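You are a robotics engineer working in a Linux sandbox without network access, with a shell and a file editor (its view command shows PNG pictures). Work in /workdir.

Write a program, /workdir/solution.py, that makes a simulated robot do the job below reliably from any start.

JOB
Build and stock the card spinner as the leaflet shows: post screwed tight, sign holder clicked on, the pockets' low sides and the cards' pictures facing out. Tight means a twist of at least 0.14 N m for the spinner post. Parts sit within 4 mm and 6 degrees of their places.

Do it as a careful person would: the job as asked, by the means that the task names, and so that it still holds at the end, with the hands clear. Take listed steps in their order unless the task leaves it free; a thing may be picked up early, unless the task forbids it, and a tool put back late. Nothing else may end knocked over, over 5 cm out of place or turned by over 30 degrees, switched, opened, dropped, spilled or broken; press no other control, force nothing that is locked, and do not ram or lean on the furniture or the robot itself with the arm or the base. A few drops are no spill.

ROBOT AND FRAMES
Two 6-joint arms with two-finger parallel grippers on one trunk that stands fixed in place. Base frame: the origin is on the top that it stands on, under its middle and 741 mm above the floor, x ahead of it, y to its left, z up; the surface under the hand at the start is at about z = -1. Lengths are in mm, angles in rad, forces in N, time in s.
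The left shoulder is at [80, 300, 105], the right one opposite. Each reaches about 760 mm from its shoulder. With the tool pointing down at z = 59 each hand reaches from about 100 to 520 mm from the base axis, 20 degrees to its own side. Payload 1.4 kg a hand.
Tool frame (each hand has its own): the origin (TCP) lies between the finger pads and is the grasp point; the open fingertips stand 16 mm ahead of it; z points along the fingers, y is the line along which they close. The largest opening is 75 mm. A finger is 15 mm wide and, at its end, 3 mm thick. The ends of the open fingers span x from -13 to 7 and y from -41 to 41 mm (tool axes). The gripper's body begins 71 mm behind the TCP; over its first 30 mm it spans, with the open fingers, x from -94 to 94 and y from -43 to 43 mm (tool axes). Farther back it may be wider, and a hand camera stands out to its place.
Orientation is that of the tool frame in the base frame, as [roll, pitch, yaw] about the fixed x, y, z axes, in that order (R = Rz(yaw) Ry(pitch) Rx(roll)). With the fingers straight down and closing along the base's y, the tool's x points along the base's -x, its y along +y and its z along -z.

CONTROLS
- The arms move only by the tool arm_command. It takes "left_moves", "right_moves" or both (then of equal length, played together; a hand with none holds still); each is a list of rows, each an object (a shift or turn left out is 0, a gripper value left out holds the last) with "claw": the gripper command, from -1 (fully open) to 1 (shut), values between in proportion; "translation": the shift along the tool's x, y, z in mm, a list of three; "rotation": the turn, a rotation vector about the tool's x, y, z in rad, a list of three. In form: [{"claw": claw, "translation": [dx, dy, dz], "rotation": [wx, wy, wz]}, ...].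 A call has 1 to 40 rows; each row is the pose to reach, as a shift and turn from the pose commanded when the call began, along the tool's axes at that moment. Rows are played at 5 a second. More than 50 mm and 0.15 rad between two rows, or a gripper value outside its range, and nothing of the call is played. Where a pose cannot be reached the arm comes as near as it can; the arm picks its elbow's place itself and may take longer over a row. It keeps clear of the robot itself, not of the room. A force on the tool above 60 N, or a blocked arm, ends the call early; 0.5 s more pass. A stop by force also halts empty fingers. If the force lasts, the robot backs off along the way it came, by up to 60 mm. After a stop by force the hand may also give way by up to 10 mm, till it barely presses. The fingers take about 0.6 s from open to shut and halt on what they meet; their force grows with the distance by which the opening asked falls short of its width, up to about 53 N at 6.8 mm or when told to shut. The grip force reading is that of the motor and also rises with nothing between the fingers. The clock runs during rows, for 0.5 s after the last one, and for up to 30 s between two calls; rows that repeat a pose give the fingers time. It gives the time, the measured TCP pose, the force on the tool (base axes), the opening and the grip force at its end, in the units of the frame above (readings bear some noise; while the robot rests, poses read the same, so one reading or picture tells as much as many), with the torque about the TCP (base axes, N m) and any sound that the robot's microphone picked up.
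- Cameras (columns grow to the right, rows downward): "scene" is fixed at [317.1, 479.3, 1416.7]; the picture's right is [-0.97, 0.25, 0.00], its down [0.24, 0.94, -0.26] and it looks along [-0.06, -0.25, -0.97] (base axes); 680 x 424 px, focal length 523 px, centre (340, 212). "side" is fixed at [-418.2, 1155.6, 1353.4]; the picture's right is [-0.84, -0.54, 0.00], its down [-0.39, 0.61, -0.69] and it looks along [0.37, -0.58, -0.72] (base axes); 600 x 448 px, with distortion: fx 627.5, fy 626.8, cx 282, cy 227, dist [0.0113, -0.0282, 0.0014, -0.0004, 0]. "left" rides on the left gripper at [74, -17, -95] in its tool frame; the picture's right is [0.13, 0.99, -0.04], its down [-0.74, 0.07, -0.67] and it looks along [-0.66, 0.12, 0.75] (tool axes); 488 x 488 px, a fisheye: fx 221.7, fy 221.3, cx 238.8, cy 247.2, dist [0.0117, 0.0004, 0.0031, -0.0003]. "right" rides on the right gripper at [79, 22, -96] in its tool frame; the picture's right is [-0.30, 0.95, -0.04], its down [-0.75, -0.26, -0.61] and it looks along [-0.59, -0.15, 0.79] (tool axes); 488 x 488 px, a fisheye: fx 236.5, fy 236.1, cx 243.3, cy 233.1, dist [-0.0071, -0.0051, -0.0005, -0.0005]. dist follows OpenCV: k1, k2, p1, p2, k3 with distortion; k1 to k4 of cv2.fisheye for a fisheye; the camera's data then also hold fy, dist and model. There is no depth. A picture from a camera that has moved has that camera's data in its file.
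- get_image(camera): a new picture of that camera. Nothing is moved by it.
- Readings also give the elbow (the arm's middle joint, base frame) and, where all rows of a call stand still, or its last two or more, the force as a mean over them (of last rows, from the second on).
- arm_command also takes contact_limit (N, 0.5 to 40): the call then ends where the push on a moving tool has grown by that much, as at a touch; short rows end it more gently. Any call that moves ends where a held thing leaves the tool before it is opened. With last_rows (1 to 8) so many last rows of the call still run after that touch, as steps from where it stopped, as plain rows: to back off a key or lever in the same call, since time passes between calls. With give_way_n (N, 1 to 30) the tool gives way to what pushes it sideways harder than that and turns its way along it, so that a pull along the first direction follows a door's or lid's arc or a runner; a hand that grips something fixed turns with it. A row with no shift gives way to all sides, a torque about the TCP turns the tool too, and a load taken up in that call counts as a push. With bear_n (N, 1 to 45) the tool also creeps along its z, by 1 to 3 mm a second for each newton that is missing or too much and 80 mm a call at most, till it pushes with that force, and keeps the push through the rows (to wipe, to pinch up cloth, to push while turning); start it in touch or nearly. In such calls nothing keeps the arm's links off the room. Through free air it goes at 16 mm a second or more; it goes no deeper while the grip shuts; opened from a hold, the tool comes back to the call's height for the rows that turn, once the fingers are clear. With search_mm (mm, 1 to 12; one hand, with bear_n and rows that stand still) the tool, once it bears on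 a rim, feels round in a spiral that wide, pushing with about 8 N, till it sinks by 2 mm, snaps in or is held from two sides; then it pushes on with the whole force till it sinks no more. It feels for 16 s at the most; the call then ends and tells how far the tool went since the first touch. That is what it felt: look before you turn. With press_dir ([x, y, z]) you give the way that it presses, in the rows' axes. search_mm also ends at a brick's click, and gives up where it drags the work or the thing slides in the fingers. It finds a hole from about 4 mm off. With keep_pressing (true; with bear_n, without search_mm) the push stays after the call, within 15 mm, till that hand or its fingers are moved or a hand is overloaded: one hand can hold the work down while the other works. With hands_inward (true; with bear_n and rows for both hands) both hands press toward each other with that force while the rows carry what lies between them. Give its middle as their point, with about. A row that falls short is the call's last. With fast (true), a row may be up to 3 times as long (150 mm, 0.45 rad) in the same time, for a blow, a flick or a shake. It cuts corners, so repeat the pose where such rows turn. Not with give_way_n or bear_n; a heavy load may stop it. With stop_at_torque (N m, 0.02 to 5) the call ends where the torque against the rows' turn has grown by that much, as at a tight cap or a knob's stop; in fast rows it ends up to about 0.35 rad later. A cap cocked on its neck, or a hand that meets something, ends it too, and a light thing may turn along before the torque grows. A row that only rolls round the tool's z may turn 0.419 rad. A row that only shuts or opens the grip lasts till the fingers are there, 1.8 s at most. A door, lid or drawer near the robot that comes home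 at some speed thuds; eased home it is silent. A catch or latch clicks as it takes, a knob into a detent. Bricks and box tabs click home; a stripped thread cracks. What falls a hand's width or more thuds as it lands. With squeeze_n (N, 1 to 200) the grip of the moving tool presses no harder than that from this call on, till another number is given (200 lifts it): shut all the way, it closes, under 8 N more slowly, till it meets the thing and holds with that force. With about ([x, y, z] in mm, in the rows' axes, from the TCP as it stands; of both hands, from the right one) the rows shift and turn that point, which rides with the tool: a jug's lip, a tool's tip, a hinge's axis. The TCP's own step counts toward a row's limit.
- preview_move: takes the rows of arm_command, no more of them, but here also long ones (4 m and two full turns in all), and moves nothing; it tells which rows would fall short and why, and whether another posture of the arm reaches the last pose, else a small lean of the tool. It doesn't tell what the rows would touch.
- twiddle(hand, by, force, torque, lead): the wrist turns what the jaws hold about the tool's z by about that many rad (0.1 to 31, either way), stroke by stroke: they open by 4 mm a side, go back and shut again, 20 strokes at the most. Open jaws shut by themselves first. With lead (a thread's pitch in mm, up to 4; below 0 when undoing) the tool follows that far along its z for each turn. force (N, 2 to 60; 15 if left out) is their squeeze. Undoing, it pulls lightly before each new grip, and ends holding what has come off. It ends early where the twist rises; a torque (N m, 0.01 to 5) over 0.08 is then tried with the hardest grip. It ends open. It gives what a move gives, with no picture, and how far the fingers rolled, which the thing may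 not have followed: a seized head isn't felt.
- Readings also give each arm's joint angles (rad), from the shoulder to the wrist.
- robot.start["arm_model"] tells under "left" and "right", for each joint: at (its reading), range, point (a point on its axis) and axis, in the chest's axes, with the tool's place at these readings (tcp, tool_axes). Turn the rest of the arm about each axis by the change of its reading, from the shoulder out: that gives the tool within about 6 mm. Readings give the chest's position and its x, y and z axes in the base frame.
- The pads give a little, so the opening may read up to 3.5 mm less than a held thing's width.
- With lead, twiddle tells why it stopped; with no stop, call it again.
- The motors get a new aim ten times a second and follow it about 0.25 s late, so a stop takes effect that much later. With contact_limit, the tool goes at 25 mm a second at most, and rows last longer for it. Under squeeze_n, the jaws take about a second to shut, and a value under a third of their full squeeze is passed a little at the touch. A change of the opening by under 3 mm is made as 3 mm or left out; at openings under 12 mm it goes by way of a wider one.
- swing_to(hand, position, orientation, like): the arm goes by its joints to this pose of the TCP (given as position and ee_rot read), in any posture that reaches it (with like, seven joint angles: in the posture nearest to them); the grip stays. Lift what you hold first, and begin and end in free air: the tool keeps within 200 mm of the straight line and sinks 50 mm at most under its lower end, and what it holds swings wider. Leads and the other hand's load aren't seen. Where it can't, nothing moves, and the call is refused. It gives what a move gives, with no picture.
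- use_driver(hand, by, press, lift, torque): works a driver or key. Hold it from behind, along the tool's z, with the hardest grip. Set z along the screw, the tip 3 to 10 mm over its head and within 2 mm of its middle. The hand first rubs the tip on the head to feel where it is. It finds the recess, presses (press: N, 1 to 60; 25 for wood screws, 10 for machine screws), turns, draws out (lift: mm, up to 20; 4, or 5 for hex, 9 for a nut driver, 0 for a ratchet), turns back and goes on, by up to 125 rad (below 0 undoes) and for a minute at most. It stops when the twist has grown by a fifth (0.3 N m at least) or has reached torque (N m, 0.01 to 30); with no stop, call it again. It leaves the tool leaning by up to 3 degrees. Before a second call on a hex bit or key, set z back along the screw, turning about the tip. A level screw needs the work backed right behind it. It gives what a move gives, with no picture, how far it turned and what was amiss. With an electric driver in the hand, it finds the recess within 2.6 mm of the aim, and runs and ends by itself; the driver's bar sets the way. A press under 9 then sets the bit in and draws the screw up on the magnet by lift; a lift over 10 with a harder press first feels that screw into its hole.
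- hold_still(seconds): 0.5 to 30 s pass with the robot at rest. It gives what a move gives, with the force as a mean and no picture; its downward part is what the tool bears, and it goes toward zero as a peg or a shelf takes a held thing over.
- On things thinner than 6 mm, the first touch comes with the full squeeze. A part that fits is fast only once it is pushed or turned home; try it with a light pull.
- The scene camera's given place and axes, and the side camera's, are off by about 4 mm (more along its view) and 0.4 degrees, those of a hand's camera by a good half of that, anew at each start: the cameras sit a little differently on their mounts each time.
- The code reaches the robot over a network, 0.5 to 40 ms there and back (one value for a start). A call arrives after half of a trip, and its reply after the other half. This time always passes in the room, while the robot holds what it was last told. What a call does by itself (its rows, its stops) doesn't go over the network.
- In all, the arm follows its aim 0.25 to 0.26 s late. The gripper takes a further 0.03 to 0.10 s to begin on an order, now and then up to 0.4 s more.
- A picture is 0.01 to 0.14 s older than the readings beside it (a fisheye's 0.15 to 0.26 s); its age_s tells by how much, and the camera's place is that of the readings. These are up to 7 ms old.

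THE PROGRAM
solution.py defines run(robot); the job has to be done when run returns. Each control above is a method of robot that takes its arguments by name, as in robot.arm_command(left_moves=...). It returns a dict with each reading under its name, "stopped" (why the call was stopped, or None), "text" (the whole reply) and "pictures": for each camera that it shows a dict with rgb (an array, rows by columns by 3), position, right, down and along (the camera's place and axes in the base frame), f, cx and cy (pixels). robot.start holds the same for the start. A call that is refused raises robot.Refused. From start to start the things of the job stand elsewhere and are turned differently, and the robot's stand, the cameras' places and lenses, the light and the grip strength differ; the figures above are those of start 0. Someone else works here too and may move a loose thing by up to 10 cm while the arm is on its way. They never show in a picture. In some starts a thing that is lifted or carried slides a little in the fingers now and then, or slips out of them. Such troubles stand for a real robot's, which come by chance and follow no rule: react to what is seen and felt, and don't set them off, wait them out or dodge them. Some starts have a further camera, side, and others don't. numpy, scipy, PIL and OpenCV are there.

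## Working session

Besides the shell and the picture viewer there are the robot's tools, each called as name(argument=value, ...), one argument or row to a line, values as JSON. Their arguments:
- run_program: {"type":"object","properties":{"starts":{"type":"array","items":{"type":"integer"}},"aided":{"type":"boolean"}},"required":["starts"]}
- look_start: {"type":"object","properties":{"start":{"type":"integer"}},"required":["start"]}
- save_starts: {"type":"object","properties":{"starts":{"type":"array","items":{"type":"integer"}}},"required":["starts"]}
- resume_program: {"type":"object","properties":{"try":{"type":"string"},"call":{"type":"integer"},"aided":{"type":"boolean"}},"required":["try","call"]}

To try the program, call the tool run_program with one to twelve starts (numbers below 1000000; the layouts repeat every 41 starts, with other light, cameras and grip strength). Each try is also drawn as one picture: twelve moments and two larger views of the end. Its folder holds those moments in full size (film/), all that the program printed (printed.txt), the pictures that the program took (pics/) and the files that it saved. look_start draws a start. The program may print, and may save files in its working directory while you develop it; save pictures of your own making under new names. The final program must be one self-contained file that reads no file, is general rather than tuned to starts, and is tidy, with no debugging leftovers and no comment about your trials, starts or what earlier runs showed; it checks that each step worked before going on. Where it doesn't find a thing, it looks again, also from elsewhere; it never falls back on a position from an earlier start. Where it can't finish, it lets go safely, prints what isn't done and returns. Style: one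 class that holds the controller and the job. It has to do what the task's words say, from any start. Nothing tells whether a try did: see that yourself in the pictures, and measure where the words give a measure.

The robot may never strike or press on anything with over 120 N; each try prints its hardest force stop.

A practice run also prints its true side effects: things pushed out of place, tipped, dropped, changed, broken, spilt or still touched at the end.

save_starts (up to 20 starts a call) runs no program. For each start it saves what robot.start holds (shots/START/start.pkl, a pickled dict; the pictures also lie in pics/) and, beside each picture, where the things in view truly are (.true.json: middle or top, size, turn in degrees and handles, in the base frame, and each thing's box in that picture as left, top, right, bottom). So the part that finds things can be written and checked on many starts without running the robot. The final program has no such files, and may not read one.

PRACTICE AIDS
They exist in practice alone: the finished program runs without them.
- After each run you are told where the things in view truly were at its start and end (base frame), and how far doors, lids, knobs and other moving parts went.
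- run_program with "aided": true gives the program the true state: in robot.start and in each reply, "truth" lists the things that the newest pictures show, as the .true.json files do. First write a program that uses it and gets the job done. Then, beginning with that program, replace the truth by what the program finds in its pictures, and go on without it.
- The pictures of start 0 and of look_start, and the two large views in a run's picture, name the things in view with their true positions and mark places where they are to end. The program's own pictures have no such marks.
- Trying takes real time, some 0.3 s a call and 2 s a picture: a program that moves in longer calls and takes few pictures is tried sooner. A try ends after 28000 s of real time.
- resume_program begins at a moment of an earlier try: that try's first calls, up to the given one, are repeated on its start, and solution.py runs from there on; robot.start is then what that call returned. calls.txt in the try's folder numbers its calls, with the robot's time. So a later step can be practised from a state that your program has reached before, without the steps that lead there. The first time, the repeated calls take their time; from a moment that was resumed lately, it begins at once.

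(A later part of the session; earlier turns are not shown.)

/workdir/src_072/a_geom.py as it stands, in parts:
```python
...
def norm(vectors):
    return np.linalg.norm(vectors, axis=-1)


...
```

run_program(
  starts=[1020,1021,1022,1023,1024,1025,1026,1027,1028,1029],
)

```text
start 1020: the program ran to its end; ended at 2137 s after 1206 calls; force stops 0; side effects: none; picture: runs/075_start1020/film.png
truly, at the start (base frame, mm): thrust bearing middle [78.0, 480.0, 5.0], turned -148.0 degrees; spinner turntable middle [104.0, 634.0, 19.0], turned -108.0 degrees; oval sign middle [225.0, 562.0, 31.0], turned 101.0 degrees; card pocket middle [161.0, 150.0, 33.0], turned 103.0 degrees; sleeved greeting middle [183.0, 45.0, 64.0], turned -77.0 degrees; card pocket middle [204.0, 161.0, 33.0], turned 103.0 degrees; sleeved greeting middle [226.0, 56.0, 64.0], turned -77.0 degrees; card pocket middle [247.0, 171.0, 33.0], turned 103.0 degrees; sleeved greeting middle [269.0, 66.0, 64.0], turned -77.0 degrees; card pocket middle [290.0, 181.0, 33.0], turned 103.0 degrees; sleeved greeting middle [312.0, 76.0, 64.0], turned -77.0 degrees; card pocket middle [333.0, 191.0, 33.0], turned 103.0 degrees; sleeved greeting middle [355.0, 87.0, 64.0], turned -77.0 degrees; spinner post middle [175.0, 534.0, 56.0], turned 71.0 degrees; sign holder middle [128.0, 499.0, 14.0], turned 157.0 degrees; card spinner leaflet middle [492.0, 322.0, 124.0], turned -80.0 degrees
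truly, at the end (base frame, mm): thrust bearing middle [254.0, 316.0, 16.0], turned -165.0 degrees; spinner turntable middle [255.0, 316.0, 39.0], turned 179.0 degrees; oval sign middle [255.0, 316.0, 206.0], turned 0.0 degrees; card pocket middle [297.0, 255.0, 60.0], turned 35.0 degrees; sleeved greeting middle [257.0, 392.0, 95.0], turned 179.0 degrees; card pocket middle [185.0, 340.0, 60.0], turned -109.0 degrees; sleeved greeting middle [326.0, 339.0, 95.0], turned 108.0 degrees; card pocket middle [256.0, 390.0, 60.0], turned 179.0 degrees; sleeved greeting middle [183.0, 341.0, 95.0], turned -109.0 degrees; card pocket middle [210.0, 257.0, 60.0], turned -37.0 degrees; sleeved greeting middle [209.0, 256.0, 95.0], turned -36.0 degrees; card pocket middle [326.0, 338.0, 60.0], turned 108.0 degrees; sleeved greeting middle [298.0, 256.0, 95.0], turned 36.0 degrees; spinner post middle [254.0, 316.0, 116.0], turned 99.0 degrees; sign holder middle [254.0, 316.0, 177.0], turned 68.0 degrees; tea towel middle [310.0, -227.0, 13.0], its own corners [[344.0, -351.0, -8.0], [358.0, -203.0, -6.0], [261.0, -145.0, -8.0], [235.0, -318.0, -8.0]], 22% lying open
The spinner is built and stocked.

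start 1021: the program ran to its end; ended at 2040 s after 1138 calls; force stops 0; side effects: none; picture: runs/075_start1021/film.png
truly, at the start (base frame, mm): thrust bearing middle [238.0, 42.0, 7.0], turned 89.0 degrees; spinner turntable middle [279.0, 183.0, 20.0], turned -73.0 degrees; oval sign middle [399.0, 72.0, 32.0], turned 68.0 degrees; card pocket middle [271.0, -307.0, 34.0], turned 94.0 degrees; sleeved greeting middle [282.0, -408.0, 63.0], turned -86.0 degrees; card pocket middle [312.0, -304.0, 34.0], turned 94.0 degrees; sleeved greeting middle [323.0, -404.0, 63.0], turned -86.0 degrees; card pocket middle [354.0, -301.0, 34.0], turned 94.0 degrees; sleeved greeting middle [364.0, -401.0, 63.0], turned -86.0 degrees; card pocket middle [395.0, -298.0, 34.0], turned 94.0 degrees; sleeved greeting middle [406.0, -398.0, 63.0], turned -86.0 degrees; card pocket middle [436.0, -294.0, 34.0], turned 94.0 degrees; sleeved greeting middle [447.0, -395.0, 63.0], turned -86.0 degrees; spinner post middle [347.0, 48.0, 55.0], turned 106.0 degrees; sign holder middle [287.0, 54.0, 16.0], turned -27.0 degrees; turntable board middle [287.0, 151.0, 6.0], turned -76.0 degrees
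truly, at the end (base frame, mm): thrust bearing middle [332.0, -83.0, 18.0], turned -12.0 degrees; spinner turntable middle [332.0, -83.0, 39.0], turned 48.0 degrees; oval sign middle [332.0, -83.0, 197.0], turned 120.0 degrees; card pocket middle [318.0, -15.0, 59.0], turned -168.0 degrees; sleeved greeting middle [318.0, -12.0, 93.0], turned -168.0 degrees; card pocket middle [392.0, -48.0, 59.0], turned 120.0 degrees; sleeved greeting middle [263.0, -76.0, 93.0], turned -96.0 degrees; card pocket middle [384.0, -130.0, 59.0], turned 49.0 degrees; sleeved greeting middle [392.0, -47.0, 93.0], turned 120.0 degrees; card pocket middle [262.0, -76.0, 59.0], turned -96.0 degrees; sleeved greeting middle [384.0, -129.0, 93.0], turned 49.0 degrees; card pocket middle [303.0, -147.0, 59.0], turned -24.0 degrees; sleeved greeting middle [304.0, -147.0, 93.0], turned -24.0 degrees; spinner post middle [332.0, -83.0, 112.0], turned -85.0 degrees; sign holder middle [332.0, -83.0, 170.0], turned -44.0 degrees; yellow t-shirt middle [197.0, 479.0, 24.0], its own corners (two of the hem, then the upper outer ends) [[208.0, 530.0, -4.0], [214.0, 464.0, -4.0], [231.0, 398.0, -4.0], [148.0, 536.0, -4.0]], the middle of its top edge [191.0, 422.0, 17.0], 20% lying open
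The spinner is built and stocked.

start 1022: the program ran to its end; ended at 1951 s after 1075 calls; force stops 0; side effects: none; picture: runs/075_start1022/film.png
truly, at the start (base frame, mm): thrust bearing middle [200.0, 342.0, 6.0], turned 86.0 degrees; spinner turntable middle [240.0, 464.0, 19.0], turned 97.0 degrees; oval sign middle [339.0, 372.0, 30.0], turned 94.0 degrees; card pocket middle [223.0, -32.0, 32.0], turned 94.0 degrees; sleeved greeting middle [233.0, -135.0, 63.0], turned -86.0 degrees; card pocket middle [266.0, -29.0, 32.0], turned 94.0 degrees; sleeved greeting middle [276.0, -132.0, 63.0], turned -86.0 degrees; card pocket middle [309.0, -26.0, 32.0], turned 95.0 degrees; sleeved greeting middle [319.0, -130.0, 63.0], turned -86.0 degrees; card pocket middle [351.0, -23.0, 32.0], turned 94.0 degrees; sleeved greeting middle [361.0, -127.0, 63.0], turned -86.0 degrees; card pocket middle [394.0, -21.0, 32.0], turned 94.0 degrees; sleeved greeting middle [404.0, -124.0, 63.0], turned -86.0 degrees; spinner post middle [297.0, 343.0, 55.0], turned -2.0 degrees; sign holder middle [248.0, 312.0, 14.0], turned -4.0 degrees; card spinner leaflet middle [500.0, 317.0, 125.0], turned -82.0 degrees
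truly, at the end (base frame, mm): thrust bearing middle [306.0, 193.0, 16.0], turned -151.0 degrees; spinner turntable middle [306.0, 193.0, 38.0], turned 71.0 degrees; oval sign middle [305.0, 193.0, 200.0], turned 150.0 degrees; card pocket middle [265.0, 252.0, 59.0], turned -145.0 degrees; sleeved greeting middle [349.0, 250.0, 93.0], turned 144.0 degrees; card pocket middle [237.0, 172.0, 59.0], turned -72.0 degrees; sleeved greeting middle [264.0, 253.0, 93.0], turned -145.0 degrees; card pocket middle [349.0, 251.0, 59.0], turned 143.0 degrees; sleeved greeting middle [377.0, 171.0, 93.0], turned 71.0 degrees; card pocket middle [305.0, 121.0, 59.0], turned 0.0 degrees; sleeved greeting middle [236.0, 172.0, 93.0], turned -72.0 degrees; card pocket middle [374.0, 170.0, 59.0], turned 71.0 degrees; sleeved greeting middle [306.0, 120.0, 93.0], turned 0.0 degrees; spinner post middle [306.0, 193.0, 114.0], turned 54.0 degrees; sign holder middle [306.0, 193.0, 173.0], turned 26.0 degrees; turntable board middle [248.0, 431.0, 4.0], turned -77.0 degrees
The spinner is built and stocked.

start 1023: the program ran to its end; ended at 2080 s after 1149 calls; force stops 0; side effects: none; picture: runs/075_start1023/film.png
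truly, at the start (base frame, mm): thrust bearing middle [182.0, 237.0, 9.0], turned -100.0 degrees; spinner turntable middle [283.0, 368.0, 24.0], turned 132.0 degrees; oval sign middle [374.0, 212.0, 37.0], turned -132.0 degrees; card pocket middle [161.0, -122.0, 39.0], turned 91.0 degrees; sleeved greeting middle [167.0, -236.0, 72.0], turned -89.0 degrees; card pocket middle [208.0, -121.0, 39.0], turned 91.0 degrees; sleeved greeting middle [214.0, -235.0, 72.0], turned -89.0 degrees; card pocket middle [255.0, -120.0, 39.0], turned 91.0 degrees; sleeved greeting middle [260.0, -234.0, 72.0], turned -89.0 degrees; card pocket middle [301.0, -119.0, 39.0], turned 91.0 degrees; sleeved greeting middle [307.0, -233.0, 72.0], turned -89.0 degrees; card pocket middle [348.0, -119.0, 39.0], turned 91.0 degrees; sleeved greeting middle [354.0, -232.0, 72.0], turned -89.0 degrees; spinner post middle [313.0, 218.0, 63.0], turned 45.0 degrees; sign holder middle [244.0, 204.0, 19.0], turned -78.0 degrees; turntable board middle [278.0, 331.0, 7.0], turned -98.0 degrees
truly, at the end (base frame, mm): thrust bearing middle [346.0, 35.0, 21.0], turned 15.0 degrees; spinner turntable middle [346.0, 35.0, 45.0], turned -7.0 degrees; oval sign middle [346.0, 35.0, 222.0], turned 135.0 degrees; card pocket middle [336.0, -43.0, 67.0], turned -6.0 degrees; sleeved greeting middle [309.0, 103.0, 105.0], turned -151.0 degrees; card pocket middle [400.0, 92.0, 67.0], turned 137.0 degrees; sleeved greeting middle [269.0, 20.0, 105.0], turned -79.0 degrees; card pocket middle [417.0, 1.0, 67.0], turned 65.0 degrees; sleeved greeting middle [337.0, -43.0, 105.0], turned -6.0 degrees; card pocket middle [269.0, 20.0, 67.0], turned -79.0 degrees; sleeved greeting middle [418.0, -1.0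, 105.0], turned 65.0 degrees; card pocket middle [308.0, 104.0, 67.0], turned -151.0 degrees; sleeved greeting middle [400.0, 92.0, 105.0], turned 136.0 degrees; spinner post middle [346.0, 35.0, 127.0], turned -70.0 degrees; sign holder middle [346.0, 35.0, 192.0], turned -62.0 degrees; tea towel middle [198.0, -544.0, 16.0], its own corners [[195.0, -672.0, -4.0], [251.0, -535.0, -3.0], [175.0, -451.0, -4.0], [100.0, -609.0, -4.0]], 22% lying open
The spinner is built and stocked.

start 1024: the program ran to its end; ended at 2194 s after 1280 calls; force stops 0; side effects: none; picture: runs/075_start1024/film.png
truly, at the start (base frame, mm): thrust bearing middle [49.0, 505.0, 8.0], turned -131.0 degrees; spinner turntable middle [70.0, 656.0, 21.0], turned 165.0 degrees; oval sign middle [194.0, 572.0, 33.0], turned -59.0 degrees; card pocket middle [146.0, 147.0, 35.0], turned 106.0 degrees; sleeved greeting middle [178.0, 47.0, 66.0], turned -74.0 degrees; card pocket middle [188.0, 158.0, 35.0], turned 106.0 degrees; sleeved greeting middle [219.0, 59.0, 66.0], turned -74.0 degrees; card pocket middle [229.0, 170.0, 35.0], turned -73.0 degrees; sleeved greeting middle [261.0, 71.0, 66.0], turned -74.0 degrees; card pocket middle [270.0, 182.0, 35.0], turned 106.0 degrees; sleeved greeting middle [302.0, 82.0, 66.0], turned -74.0 degrees; card pocket middle [312.0, 194.0, 35.0], turned 106.0 degrees; sleeved greeting middle [343.0, 94.0, 66.0], turned -74.0 degrees; spinner post middle [123.0, 553.0, 57.0], turned 46.0 degrees; sign holder middle [97.0, 524.0, 17.0], turned 11.0 degrees; card spinner leaflet middle [446.0, 366.0, 128.0], turned -82.0 degrees
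truly, at the end (base frame, mm): thrust bearing middle [236.0, 372.0, 19.0], turned -153.0 degrees; spinner turntable middle [236.0, 372.0, 41.0], turned -63.0 degrees; oval sign middle [237.0, 372.0, 204.0], turned -165.0 degrees; card pocket middle [270.0, 436.0, 62.0], turned 153.0 degrees; sleeved greeting middle [247.0, 300.0, 96.0], turned 9.0 degrees; card pocket middle [308.0, 360.0, 62.0], turned 81.0 degrees; sleeved greeting middle [308.0, 361.0, 96.0], turned 81.0 degrees; card pocket middle [185.0, 423.0, 62.0], turned -135.0 degrees; sleeved greeting middle [271.0, 436.0, 96.0], turned 153.0 degrees; card pocket middle [172.0, 339.0, 62.0], turned -63.0 degrees; sleeved greeting middle [183.0, 424.0, 96.0], turned -134.0 degrees; card pocket middle [247.0, 300.0, 62.0], turned 8.0 degrees; sleeved greeting middle [169.0, 338.0, 96.0], turned -62.0 degrees; spinner post middle [236.0, 371.0, 117.0], turned 174.0 degrees; sign holder middle [236.0, 371.0, 176.0], turned -34.0 degrees; tea towel middle [295.0, -210.0, 16.0], its own corners [[330.0, -333.0, -4.0], [343.0, -185.0, -3.0], [245.0, -128.0, -4.0], [221.0, -301.0, -4.0]], 22% lying open
The spinner is built and stocked.

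start 1025: the program ran to its end; ended at 1982 s after 1124 calls; force stops 0; side effects: none; picture: runs/075_start1025/film.png
truly, at the start (base frame, mm): thrust bearing middle [223.0, 329.0, 13.0], turned -27.0 degrees; spinner turntable middle [300.0, 475.0, 27.0], turned 118.0 degrees; oval sign middle [396.0, 327.0, 40.0], turned 86.0 degrees; card pocket middle [241.0, -55.0, 42.0], turned 90.0 degrees; sleeved greeting middle [245.0, -168.0, 75.0], turned -90.0 degrees; card pocket middle [287.0, -55.0, 42.0], turned 90.0 degrees; sleeved greeting middle [291.0, -168.0, 75.0], turned -90.0 degrees; card pocket middle [334.0, -55.0, 42.0], turned 90.0 degrees; sleeved greeting middle [338.0, -168.0, 75.0], turned -90.0 degrees; card pocket middle [380.0, -55.0, 42.0], turned 89.0 degrees; sleeved greeting middle [384.0, -168.0, 75.0], turned -90.0 degrees; card pocket middle [427.0, -55.0, 42.0], turned 90.0 degrees; sleeved greeting middle [431.0, -168.0, 75.0], turned -90.0 degrees; spinner post middle [331.0, 315.0, 66.0], turned 41.0 degrees; sign holder middle [279.0, 331.0, 22.0], turned 70.0 degrees; spinner foot middle [379.0, 178.0, 42.0], turned -99.0 degrees
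truly, at the end (base frame, mm): thrust bearing middle [380.0, 176.0, 25.0], turned -83.0 degrees; spinner turntable middle [380.0, 177.0, 48.0], turned 20.0 degrees; oval sign middle [380.0, 177.0, 225.0], turned 165.0 degrees; card pocket middle [458.0, 181.0, 71.0], turned 92.0 degrees; sleeved greeting middle [461.0, 182.0, 108.0], turned 92.0 degrees; card pocket middle [401.0, 252.0, 71.0], turned 165.0 degrees; sleeved greeting middle [399.0, 252.0, 108.0], turned 165.0 degrees; card pocket middle [408.0, 104.0, 71.0], turned 20.0 degrees; sleeved greeting middle [408.0, 103.0, 108.0], turned 20.0 degrees; card pocket middle [319.0, 128.0, 71.0], turned -51.0 degrees; sleeved greeting middle [320.0, 127.0, 108.0], turned -51.0 degrees; card pocket middle [315.0, 220.0, 71.0], turned -123.0 degrees; sleeved greeting middle [316.0, 221.0, 108.0], turned -123.0 degrees; spinner post middle [380.0, 177.0, 130.0], turned 90.0 degrees; sign holder middle [380.0, 177.0, 195.0], turned 26.0 degrees; tea towel middle [317.0, -440.0, 20.0], its own corners [[330.0, -567.0, 0.0], [369.0, -425.0, 1.0], [284.0, -351.0, 0.0], [228.0, -516.0, 0.0]], 22% lying open
The spinner is built and stocked.

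start 1026: the program ran to its end; ended at 2230 s after 1257 calls; force stops 0; side effects: none; picture: runs/075_start1026/film.png
truly, at the start (base frame, mm): thrust bearing middle [271.0, 341.0, 10.0], turned 120.0 degrees; spinner turntable middle [371.0, 469.0, 24.0], turned -168.0 degrees; oval sign middle [445.0, 297.0, 37.0], turned -109.0 degrees; card pocket middle [237.0, -53.0, 39.0], turned 83.0 degrees; sleeved greeting middle [227.0, -164.0, 72.0], turned -97.0 degrees; card pocket middle [283.0, -58.0, 39.0], turned 83.0 degrees; sleeved greeting middle [272.0, -169.0, 72.0], turned -97.0 degrees; card pocket middle [328.0, -64.0, 39.0], turned 83.0 degrees; sleeved greeting middle [318.0, -175.0, 72.0], turned -97.0 degrees; card pocket middle [373.0, -70.0, 39.0], turned 83.0 degrees; sleeved greeting middle [363.0, -181.0, 72.0], turned -97.0 degrees; card pocket middle [419.0, -76.0, 39.0], turned 83.0 degrees; sleeved greeting middle [408.0, -186.0, 72.0], turned -97.0 degrees; spinner post middle [392.0, 304.0, 63.0], turned 133.0 degrees; sign holder middle [511.0, 289.0, 10.0], turned 81.0 degrees; turntable board middle [366.0, 433.0, 8.0], turned -98.0 degrees
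truly, at the end (base frame, mm): thrust bearing middle [420.0, 135.0, 22.0], turned 43.0 degrees; spinner turntable middle [420.0, 136.0, 45.0], turned 111.0 degrees; oval sign middle [420.0, 135.0, 219.0], turned 150.0 degrees; card pocket middle [416.0, 213.0, 67.0], turned -177.0 degrees; sleeved greeting middle [494.0, 164.0, 104.0], turned 111.0 degrees; card pocket middle [492.0, 164.0, 67.0], turned 111.0 degrees; sleeved greeting middle [415.0, 212.0, 104.0], turned -177.0 degrees; card pocket middle [346.0, 156.0, 67.0], turned -104.0 degrees; sleeved greeting middle [346.0, 156.0, 104.0], turned -104.0 degrees; card pocket middle [379.0, 71.0, 67.0], turned -32.0 degrees; sleeved greeting middle [379.0, 69.0, 104.0], turned -32.0 degrees; card pocket middle [469.0, 76.0, 67.0], turned 40.0 degrees; sleeved greeting middle [469.0, 75.0, 104.0], turned 40.0 degrees; spinner post middle [420.0, 136.0, 126.0], turned -95.0 degrees; sign holder middle [420.0, 136.0, 189.0], turned 66.0 degrees; tea towel middle [239.0, -449.0, 17.0], its own corners [[226.0, -576.0, -3.0], [293.0, -444.0, -2.0], [224.0, -355.0, -3.0], [137.0, -506.0, -3.0]], 22% lying open
Looking again: the holder is not home yet.
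The spinner is built and stocked.

start 1027: the program ran to its end; ended at 2086 s after 1201 calls; force stops 0; side effects: none; picture: runs/075_start1027/film.png
truly, at the start (base frame, mm): thrust bearing middle [219.0, 287.0, 7.0], turned 98.0 degrees; spinner turntable middle [300.0, 433.0, 21.0], turned 79.0 degrees; oval sign middle [385.0, 313.0, 34.0], turned 88.0 degrees; card pocket middle [236.0, -52.0, 36.0], turned 91.0 degrees; sleeved greeting middle [235.0, -166.0, 70.0], turned -89.0 degrees; card pocket middle [283.0, -51.0, 36.0], turned 91.0 degrees; sleeved greeting middle [282.0, -166.0, 70.0], turned -89.0 degrees; card pocket middle [330.0, -51.0, 36.0], turned 91.0 degrees; sleeved greeting middle [329.0, -165.0, 70.0], turned -89.0 degrees; card pocket middle [377.0, -50.0, 36.0], turned 91.0 degrees; sleeved greeting middle [376.0, -164.0, 70.0], turned -89.0 degrees; card pocket middle [424.0, -49.0, 36.0], turned 91.0 degrees; sleeved greeting middle [423.0, -164.0, 70.0], turned -89.0 degrees; spinner post middle [350.0, 285.0, 61.0], turned 111.0 degrees; sign holder middle [271.0, 309.0, 17.0], turned -148.0 degrees; turntable board middle [300.0, 396.0, 5.0], turned -89.0 degrees
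truly, at the end (base frame, mm): thrust bearing middle [405.0, 124.0, 19.0], turned -68.0 degrees; spinner turntable middle [406.0, 125.0, 43.0], turned -34.0 degrees; oval sign middle [405.0, 125.0, 221.0], turned -30.0 degrees; card pocket middle [402.0, 204.0, 65.0], turned -177.0 degrees; sleeved greeting middle [482.0, 153.0, 103.0], turned 110.0 degrees; card pocket middle [480.0, 152.0, 65.0], turned 110.0 degrees; sleeved greeting middle [401.0, 204.0, 103.0], turned -176.0 degrees; card pocket middle [329.0, 147.0, 65.0], turned -105.0 degrees; sleeved greeting middle [456.0, 61.0, 103.0], turned 38.0 degrees; card pocket middle [361.0, 59.0, 65.0], turned -34.0 degrees; sleeved greeting middle [360.0, 61.0, 103.0], turned -34.0 degrees; card pocket middle [455.0, 62.0, 65.0], turned 38.0 degrees; sleeved greeting middle [329.0, 146.0, 103.0], turned -105.0 degrees; spinner post middle [405.0, 125.0, 126.0], turned -94.0 degrees; sign holder middle [405.0, 125.0, 191.0], turned 139.0 degrees; tea towel middle [297.0, -459.0, 14.0], its own corners [[301.0, -587.0, -7.0], [350.0, -447.0, -5.0], [269.0, -367.0, -7.0], [203.0, -529.0, -7.0]], 22% lying open
The spinner is built and stocked.

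start 1028: the program ran to its end; ended at 2102 s after 1169 calls; force stops 0; side effects: none; picture: runs/075_start1028/film.png
truly, at the start (base frame, mm): thrust bearing middle [216.0, 315.0, 6.0], turned 152.0 degrees; spinner turntable middle [276.0, 454.0, 19.0], turned -16.0 degrees; oval sign middle [385.0, 343.0, 30.0], turned 114.0 degrees; card pocket middle [248.0, -52.0, 32.0], turned 93.0 degrees; sleeved greeting middle [256.0, -156.0, 63.0], turned -87.0 degrees; card pocket middle [291.0, -50.0, 32.0], turned 93.0 degrees; sleeved greeting middle [299.0, -154.0, 63.0], turned -87.0 degrees; card pocket middle [333.0, -48.0, 32.0], turned 93.0 degrees; sleeved greeting middle [342.0, -152.0, 63.0], turned -87.0 degrees; card pocket middle [376.0, -46.0, 32.0], turned 93.0 degrees; sleeved greeting middle [384.0, -150.0, 63.0], turned -87.0 degrees; card pocket middle [418.0, -44.0, 32.0], turned 93.0 degrees; sleeved greeting middle [427.0, -148.0, 63.0], turned -87.0 degrees; spinner post middle [325.0, 316.0, 55.0], turned 153.0 degrees; sign holder middle [267.0, 321.0, 14.0], turned -103.0 degrees; spinner foot middle [372.0, 209.0, 32.0], turned -67.0 degrees
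truly, at the end (base frame, mm): thrust bearing middle [373.0, 207.0, 16.0], turned 81.0 degrees; spinner turntable middle [373.0, 207.0, 38.0], turned 176.0 degrees; oval sign middle [372.0, 208.0, 200.0], turned 165.0 degrees; card pocket middle [378.0, 279.0, 59.0], turned 175.0 degrees; sleeved greeting middle [445.0, 225.0, 93.0], turned 104.0 degrees; card pocket middle [306.0, 235.0, 59.0], turned -112.0 degrees; sleeved greeting middle [377.0, 281.0, 93.0], turned 175.0 degrees; card pocket middle [443.0, 224.0, 59.0], turned 104.0 degrees; sleeved greeting middle [410.0, 143.0, 93.0], turned 32.0 degrees; card pocket middle [326.0, 152.0, 59.0], turned -40.0 degrees; sleeved greeting middle [306.0, 236.0, 93.0], turned -112.0 degrees; card pocket middle [410.0, 146.0, 59.0], turned 32.0 degrees; sleeved greeting middle [327.0, 153.0, 93.0], turned -40.0 degrees; spinner post middle [372.0, 207.0, 113.0], turned -117.0 degrees; sign holder middle [372.0, 207.0, 172.0], turned -73.0 degrees; tea towel middle [337.0, -424.0, 14.0], its own corners [[353.0, -551.0, -7.0], [388.0, -407.0, -5.0], [301.0, -336.0, -7.0], [250.0, -503.0, -7.0]], 22% lying open
Looking again: the pocket is not home yet.
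The spinner is built and stocked.

start 1029: the program ran to its end; ended at 2111 s after 1170 calls; force stops 0; side effects: none; picture: runs/075_start1029/film.png
truly, at the start (base frame, mm): thrust bearing middle [276.0, 191.0, 12.0], turned 67.0 degrees; spinner turntable middle [367.0, 303.0, 25.0], turned -16.0 degrees; oval sign middle [440.0, 176.0, 36.0], turned 16.0 degrees; card pocket middle [237.0, -174.0, 38.0], turned 87.0 degrees; sleeved greeting middle [234.0, -273.0, 67.0], turned -93.0 degrees; card pocket middle [277.0, -176.0, 38.0], turned 87.0 degrees; sleeved greeting middle [275.0, -275.0, 67.0], turned -93.0 degrees; card pocket middle [318.0, -179.0, 38.0], turned 87.0 degrees; sleeved greeting middle [315.0, -278.0, 67.0], turned -93.0 degrees; card pocket middle [359.0, -181.0, 38.0], turned 87.0 degrees; sleeved greeting middle [356.0, -280.0, 67.0], turned -93.0 degrees; card pocket middle [399.0, -183.0, 38.0], turned 87.0 degrees; sleeved greeting middle [396.0, -282.0, 67.0], turned -93.0 degrees; spinner post middle [375.0, 193.0, 59.0], turned -59.0 degrees; sign holder middle [324.0, 183.0, 21.0], turned 145.0 degrees; turntable board middle [362.0, 271.0, 10.0], turned -99.0 degrees
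truly, at the end (base frame, mm): thrust bearing middle [397.0, -7.0, 22.0], turned 50.0 degrees; spinner turntable middle [397.0, -7.0, 43.0], turned -103.0 degrees; oval sign middle [397.0, -7.0, 197.0], turned -45.0 degrees; card pocket middle [330.0, 8.0, 63.0], turned -103.0 degrees; sleeved greeting middle [392.0, 63.0, 96.0], turned -175.0 degrees; card pocket middle [460.0, 19.0, 63.0], turned 113.0 degrees; sleeved greeting middle [442.0, -61.0, 96.0], turned 41.0 degrees; card pocket middle [362.0, -66.0, 63.0], turned -31.0 degrees; sleeved greeting middle [360.0, -68.0, 96.0], turned -31.0 degrees; card pocket middle [391.0, 61.0, 63.0], turned -175.0 degrees; sleeved greeting middle [462.0, 21.0, 96.0], turned 113.0 degrees; card pocket middle [442.0, -59.0, 63.0], turned 41.0 degrees; sleeved greeting middle [330.0, 7.0, 96.0], turned -104.0 degrees; spinner post middle [397.0, -7.0, 115.0], turned -139.0 degrees; sign holder middle [397.0, -7.0, 171.0], turned 129.0 degrees; tea towel middle [256.0, -576.0, 21.0], its own corners [[251.0, -704.0, 1.0], [310.0, -568.0, 2.0], [235.0, -483.0, 1.0], [158.0, -639.0, 1.0]], 22% lying open
The spinner is built and stocked.
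```

```bash
cd /workdir && python3 - <<'E'
import numpy as np
D={
1020:((255,316),[(297,255,35),(185,340,-109),(256,390,179),(210,257,-37),(326,338,108)],[(257,392,179),(326,339,108),(183,341,-109),(209,256,-36),(298,256,36)],(16,39,60,95,116,177,206)),
1021:((332,-83),[(318,-15,-168),(392,-48,120),(384,-130,49),(262,-76,-96),(303,-147,-24)],[(318,-12,-168),(263,-76,-96),(392,-47,120),(384,-129,49),(304,-147,-24)],(18,39,59,93,112,170,197)),
1022:((306,193),[(265,252,-145),(237,172,-72),(349,251,143),(305,121,0),(374,170,71)],[(349,250,144),(264,253,-145),(377,171,71),(236,172,-72),(306,120,0)],(16,38,59,93,114,173,200)),
1023:((346,35),[(336,-43,-6),(400,92,137),(417,1,65),(269,20,-79),(308,104,-151)],[(309,103,-151),(269,20,-79),(337,-43,-6),(418,-1,65),(400,92,136)],(21,45,67,105,127,192,222)),
1024:((236,372),[(270,436,153),(308,360,81),(185,423,-135),(172,339,-63),(247,300,8)],[(247,300,9),(308,361,81),(271,436,153),(183,424,-134),(169,338,-62)],(19,41,62,96,117,176,204)),
1025:((380,177),[(458,181,92),(401,252,165),(408,104,20),(319,128,-51),(315,220,-123)],[(461,182,92),(399,252,165),(408,103,20),(320,127,-51),(316,221,-123)],(25,48,71,108,130,195,225)),
1026:((420,136),[(416,213,-177),(492,164,111),(346,156,-104),(379,71,-32),(469,76,40)],[(494,164,111),(415,212,-177),(346,156,-104),(379,69,-32),(469,75,40)],(22,45,67,104,126,189,219)),
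1027:((406,125),[(402,204,-177),(480,152,110),(329,147,-105),(361,59,-34),(455,62,38)],[(482,153,110),(401,204,-176),(456,61,38),(360,61,-34),(329,146,-105)],(19,43,65,103,126,191,221)),
1028:((373,207),[(378,279,175),(306,235,-112),(443,224,104),(326,152,-40),(410,146,32)],[(445,225,104),(377,281,175),(410,143,32),(306,236,-112),(327,153,-40)],(16,38,59,93,113,172,200)),
1029:((397,-7),[(330,8,-103),(460,19,113),(362,-66,-31),(391,61,-175),(442,-59,41)],[(392,63,-175),(442,-61,41),(360,-68,-31),(462,21,113),(330,7,-104)],(22,43,63,96,115,171,197))}
w=lambda a:(a+180)%360-180
for s,(c,P,C,z) in D.items():
    P,C,z=np.array(P,float),np.array(C,float),np.array(z,float)
    r=np.hypot(*(P[:,:2]-c).T)
    out=lambda A:abs(w(np.degrees(np.arctan2(A[:,1]-c[1],A[:,0]-c[0]))+90-A[:,2])).max()
    d=np.linalg.norm(P[:,None,:2]-C[None,:,:2],axis=2).min(1)
    print(s,'radius spread %.1f'%np.ptp(r),'yaw off outward: pockets %.1f cards %.1f'%(out(P),out(C)),'card-pocket max %.1f'%d.max(),'heights/size',((z[1:]-z[0])/r.mean()*75).round(1))
E
ls runs/075_start1020/film | tail -5
rm -f dev/v.png; python3 - <<'E'
import cv2,glob
im=cv2.imread('/workdir/runs/075_start1020/film.png');print(im.shape)
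E
```

```text
1020 radius spread 0.3 yaw off outward: pockets 0.8 cards 1.5 card-pocket max 2.2 heights/size [ 23.3  44.5  79.9 101.2 162.9 192.3]
1021 radius spread 0.9 yaw off outward: pockets 1.1 cards 1.0 card-pocket max 3.0 heights/size [ 22.5  44.   80.5 100.8 163.  192. ]
1022 radius spread 0.4 yaw off outward: pockets 1.1 cards 1.8 card-pocket max 3.2 heights/size [ 22.9  44.8  80.2 102.1 163.6 191.7]
1023 radius spread 0.3 yaw off outward: pockets 1.3 cards 1.6 card-pocket max 2.2 heights/size [ 22.9  43.9  80.1 101.1 163.1 191.7]
1024 radius spread 1.0 yaw off outward: pockets 1.0 cards 1.7 card-pocket max 3.2 heights/size [ 22.8  44.5  79.7 101.4 162.4 191.4]
1025 radius spread 0.4 yaw off outward: pockets 1.0 cards 1.5 card-pocket max 3.2 heights/size [ 22.1  44.2  79.7 100.9 163.3 192.1]
1026 radius spread 0.8 yaw off outward: pockets 1.1 cards 1.2 card-pocket max 2.0 heights/size [ 22.4  43.8  79.8 101.2 162.5 191.7]
1027 radius spread 1.3 yaw off outward: pockets 0.9 cards 1.7 card-pocket max 2.2 heights/size [ 22.6  43.4  79.2 100.9 162.2 190.5]
1028 radius spread 1.3 yaw off outward: pockets 1.0 cards 2.0 card-pocket max 3.0 heights/size [ 22.9  44.7  80.1 100.9 162.3 191.4]
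1029 radius spread 0.6 yaw off outward: pockets 0.6 cards 2.2 card-pocket max 2.8 heights/size [ 23.   44.9  81.  101.8 163.2 191.6]
07_930s.png
08_1150s.png
09_1429s.png
10_1766s.png
11_2137s.png
(1000, 1280, 3)
```

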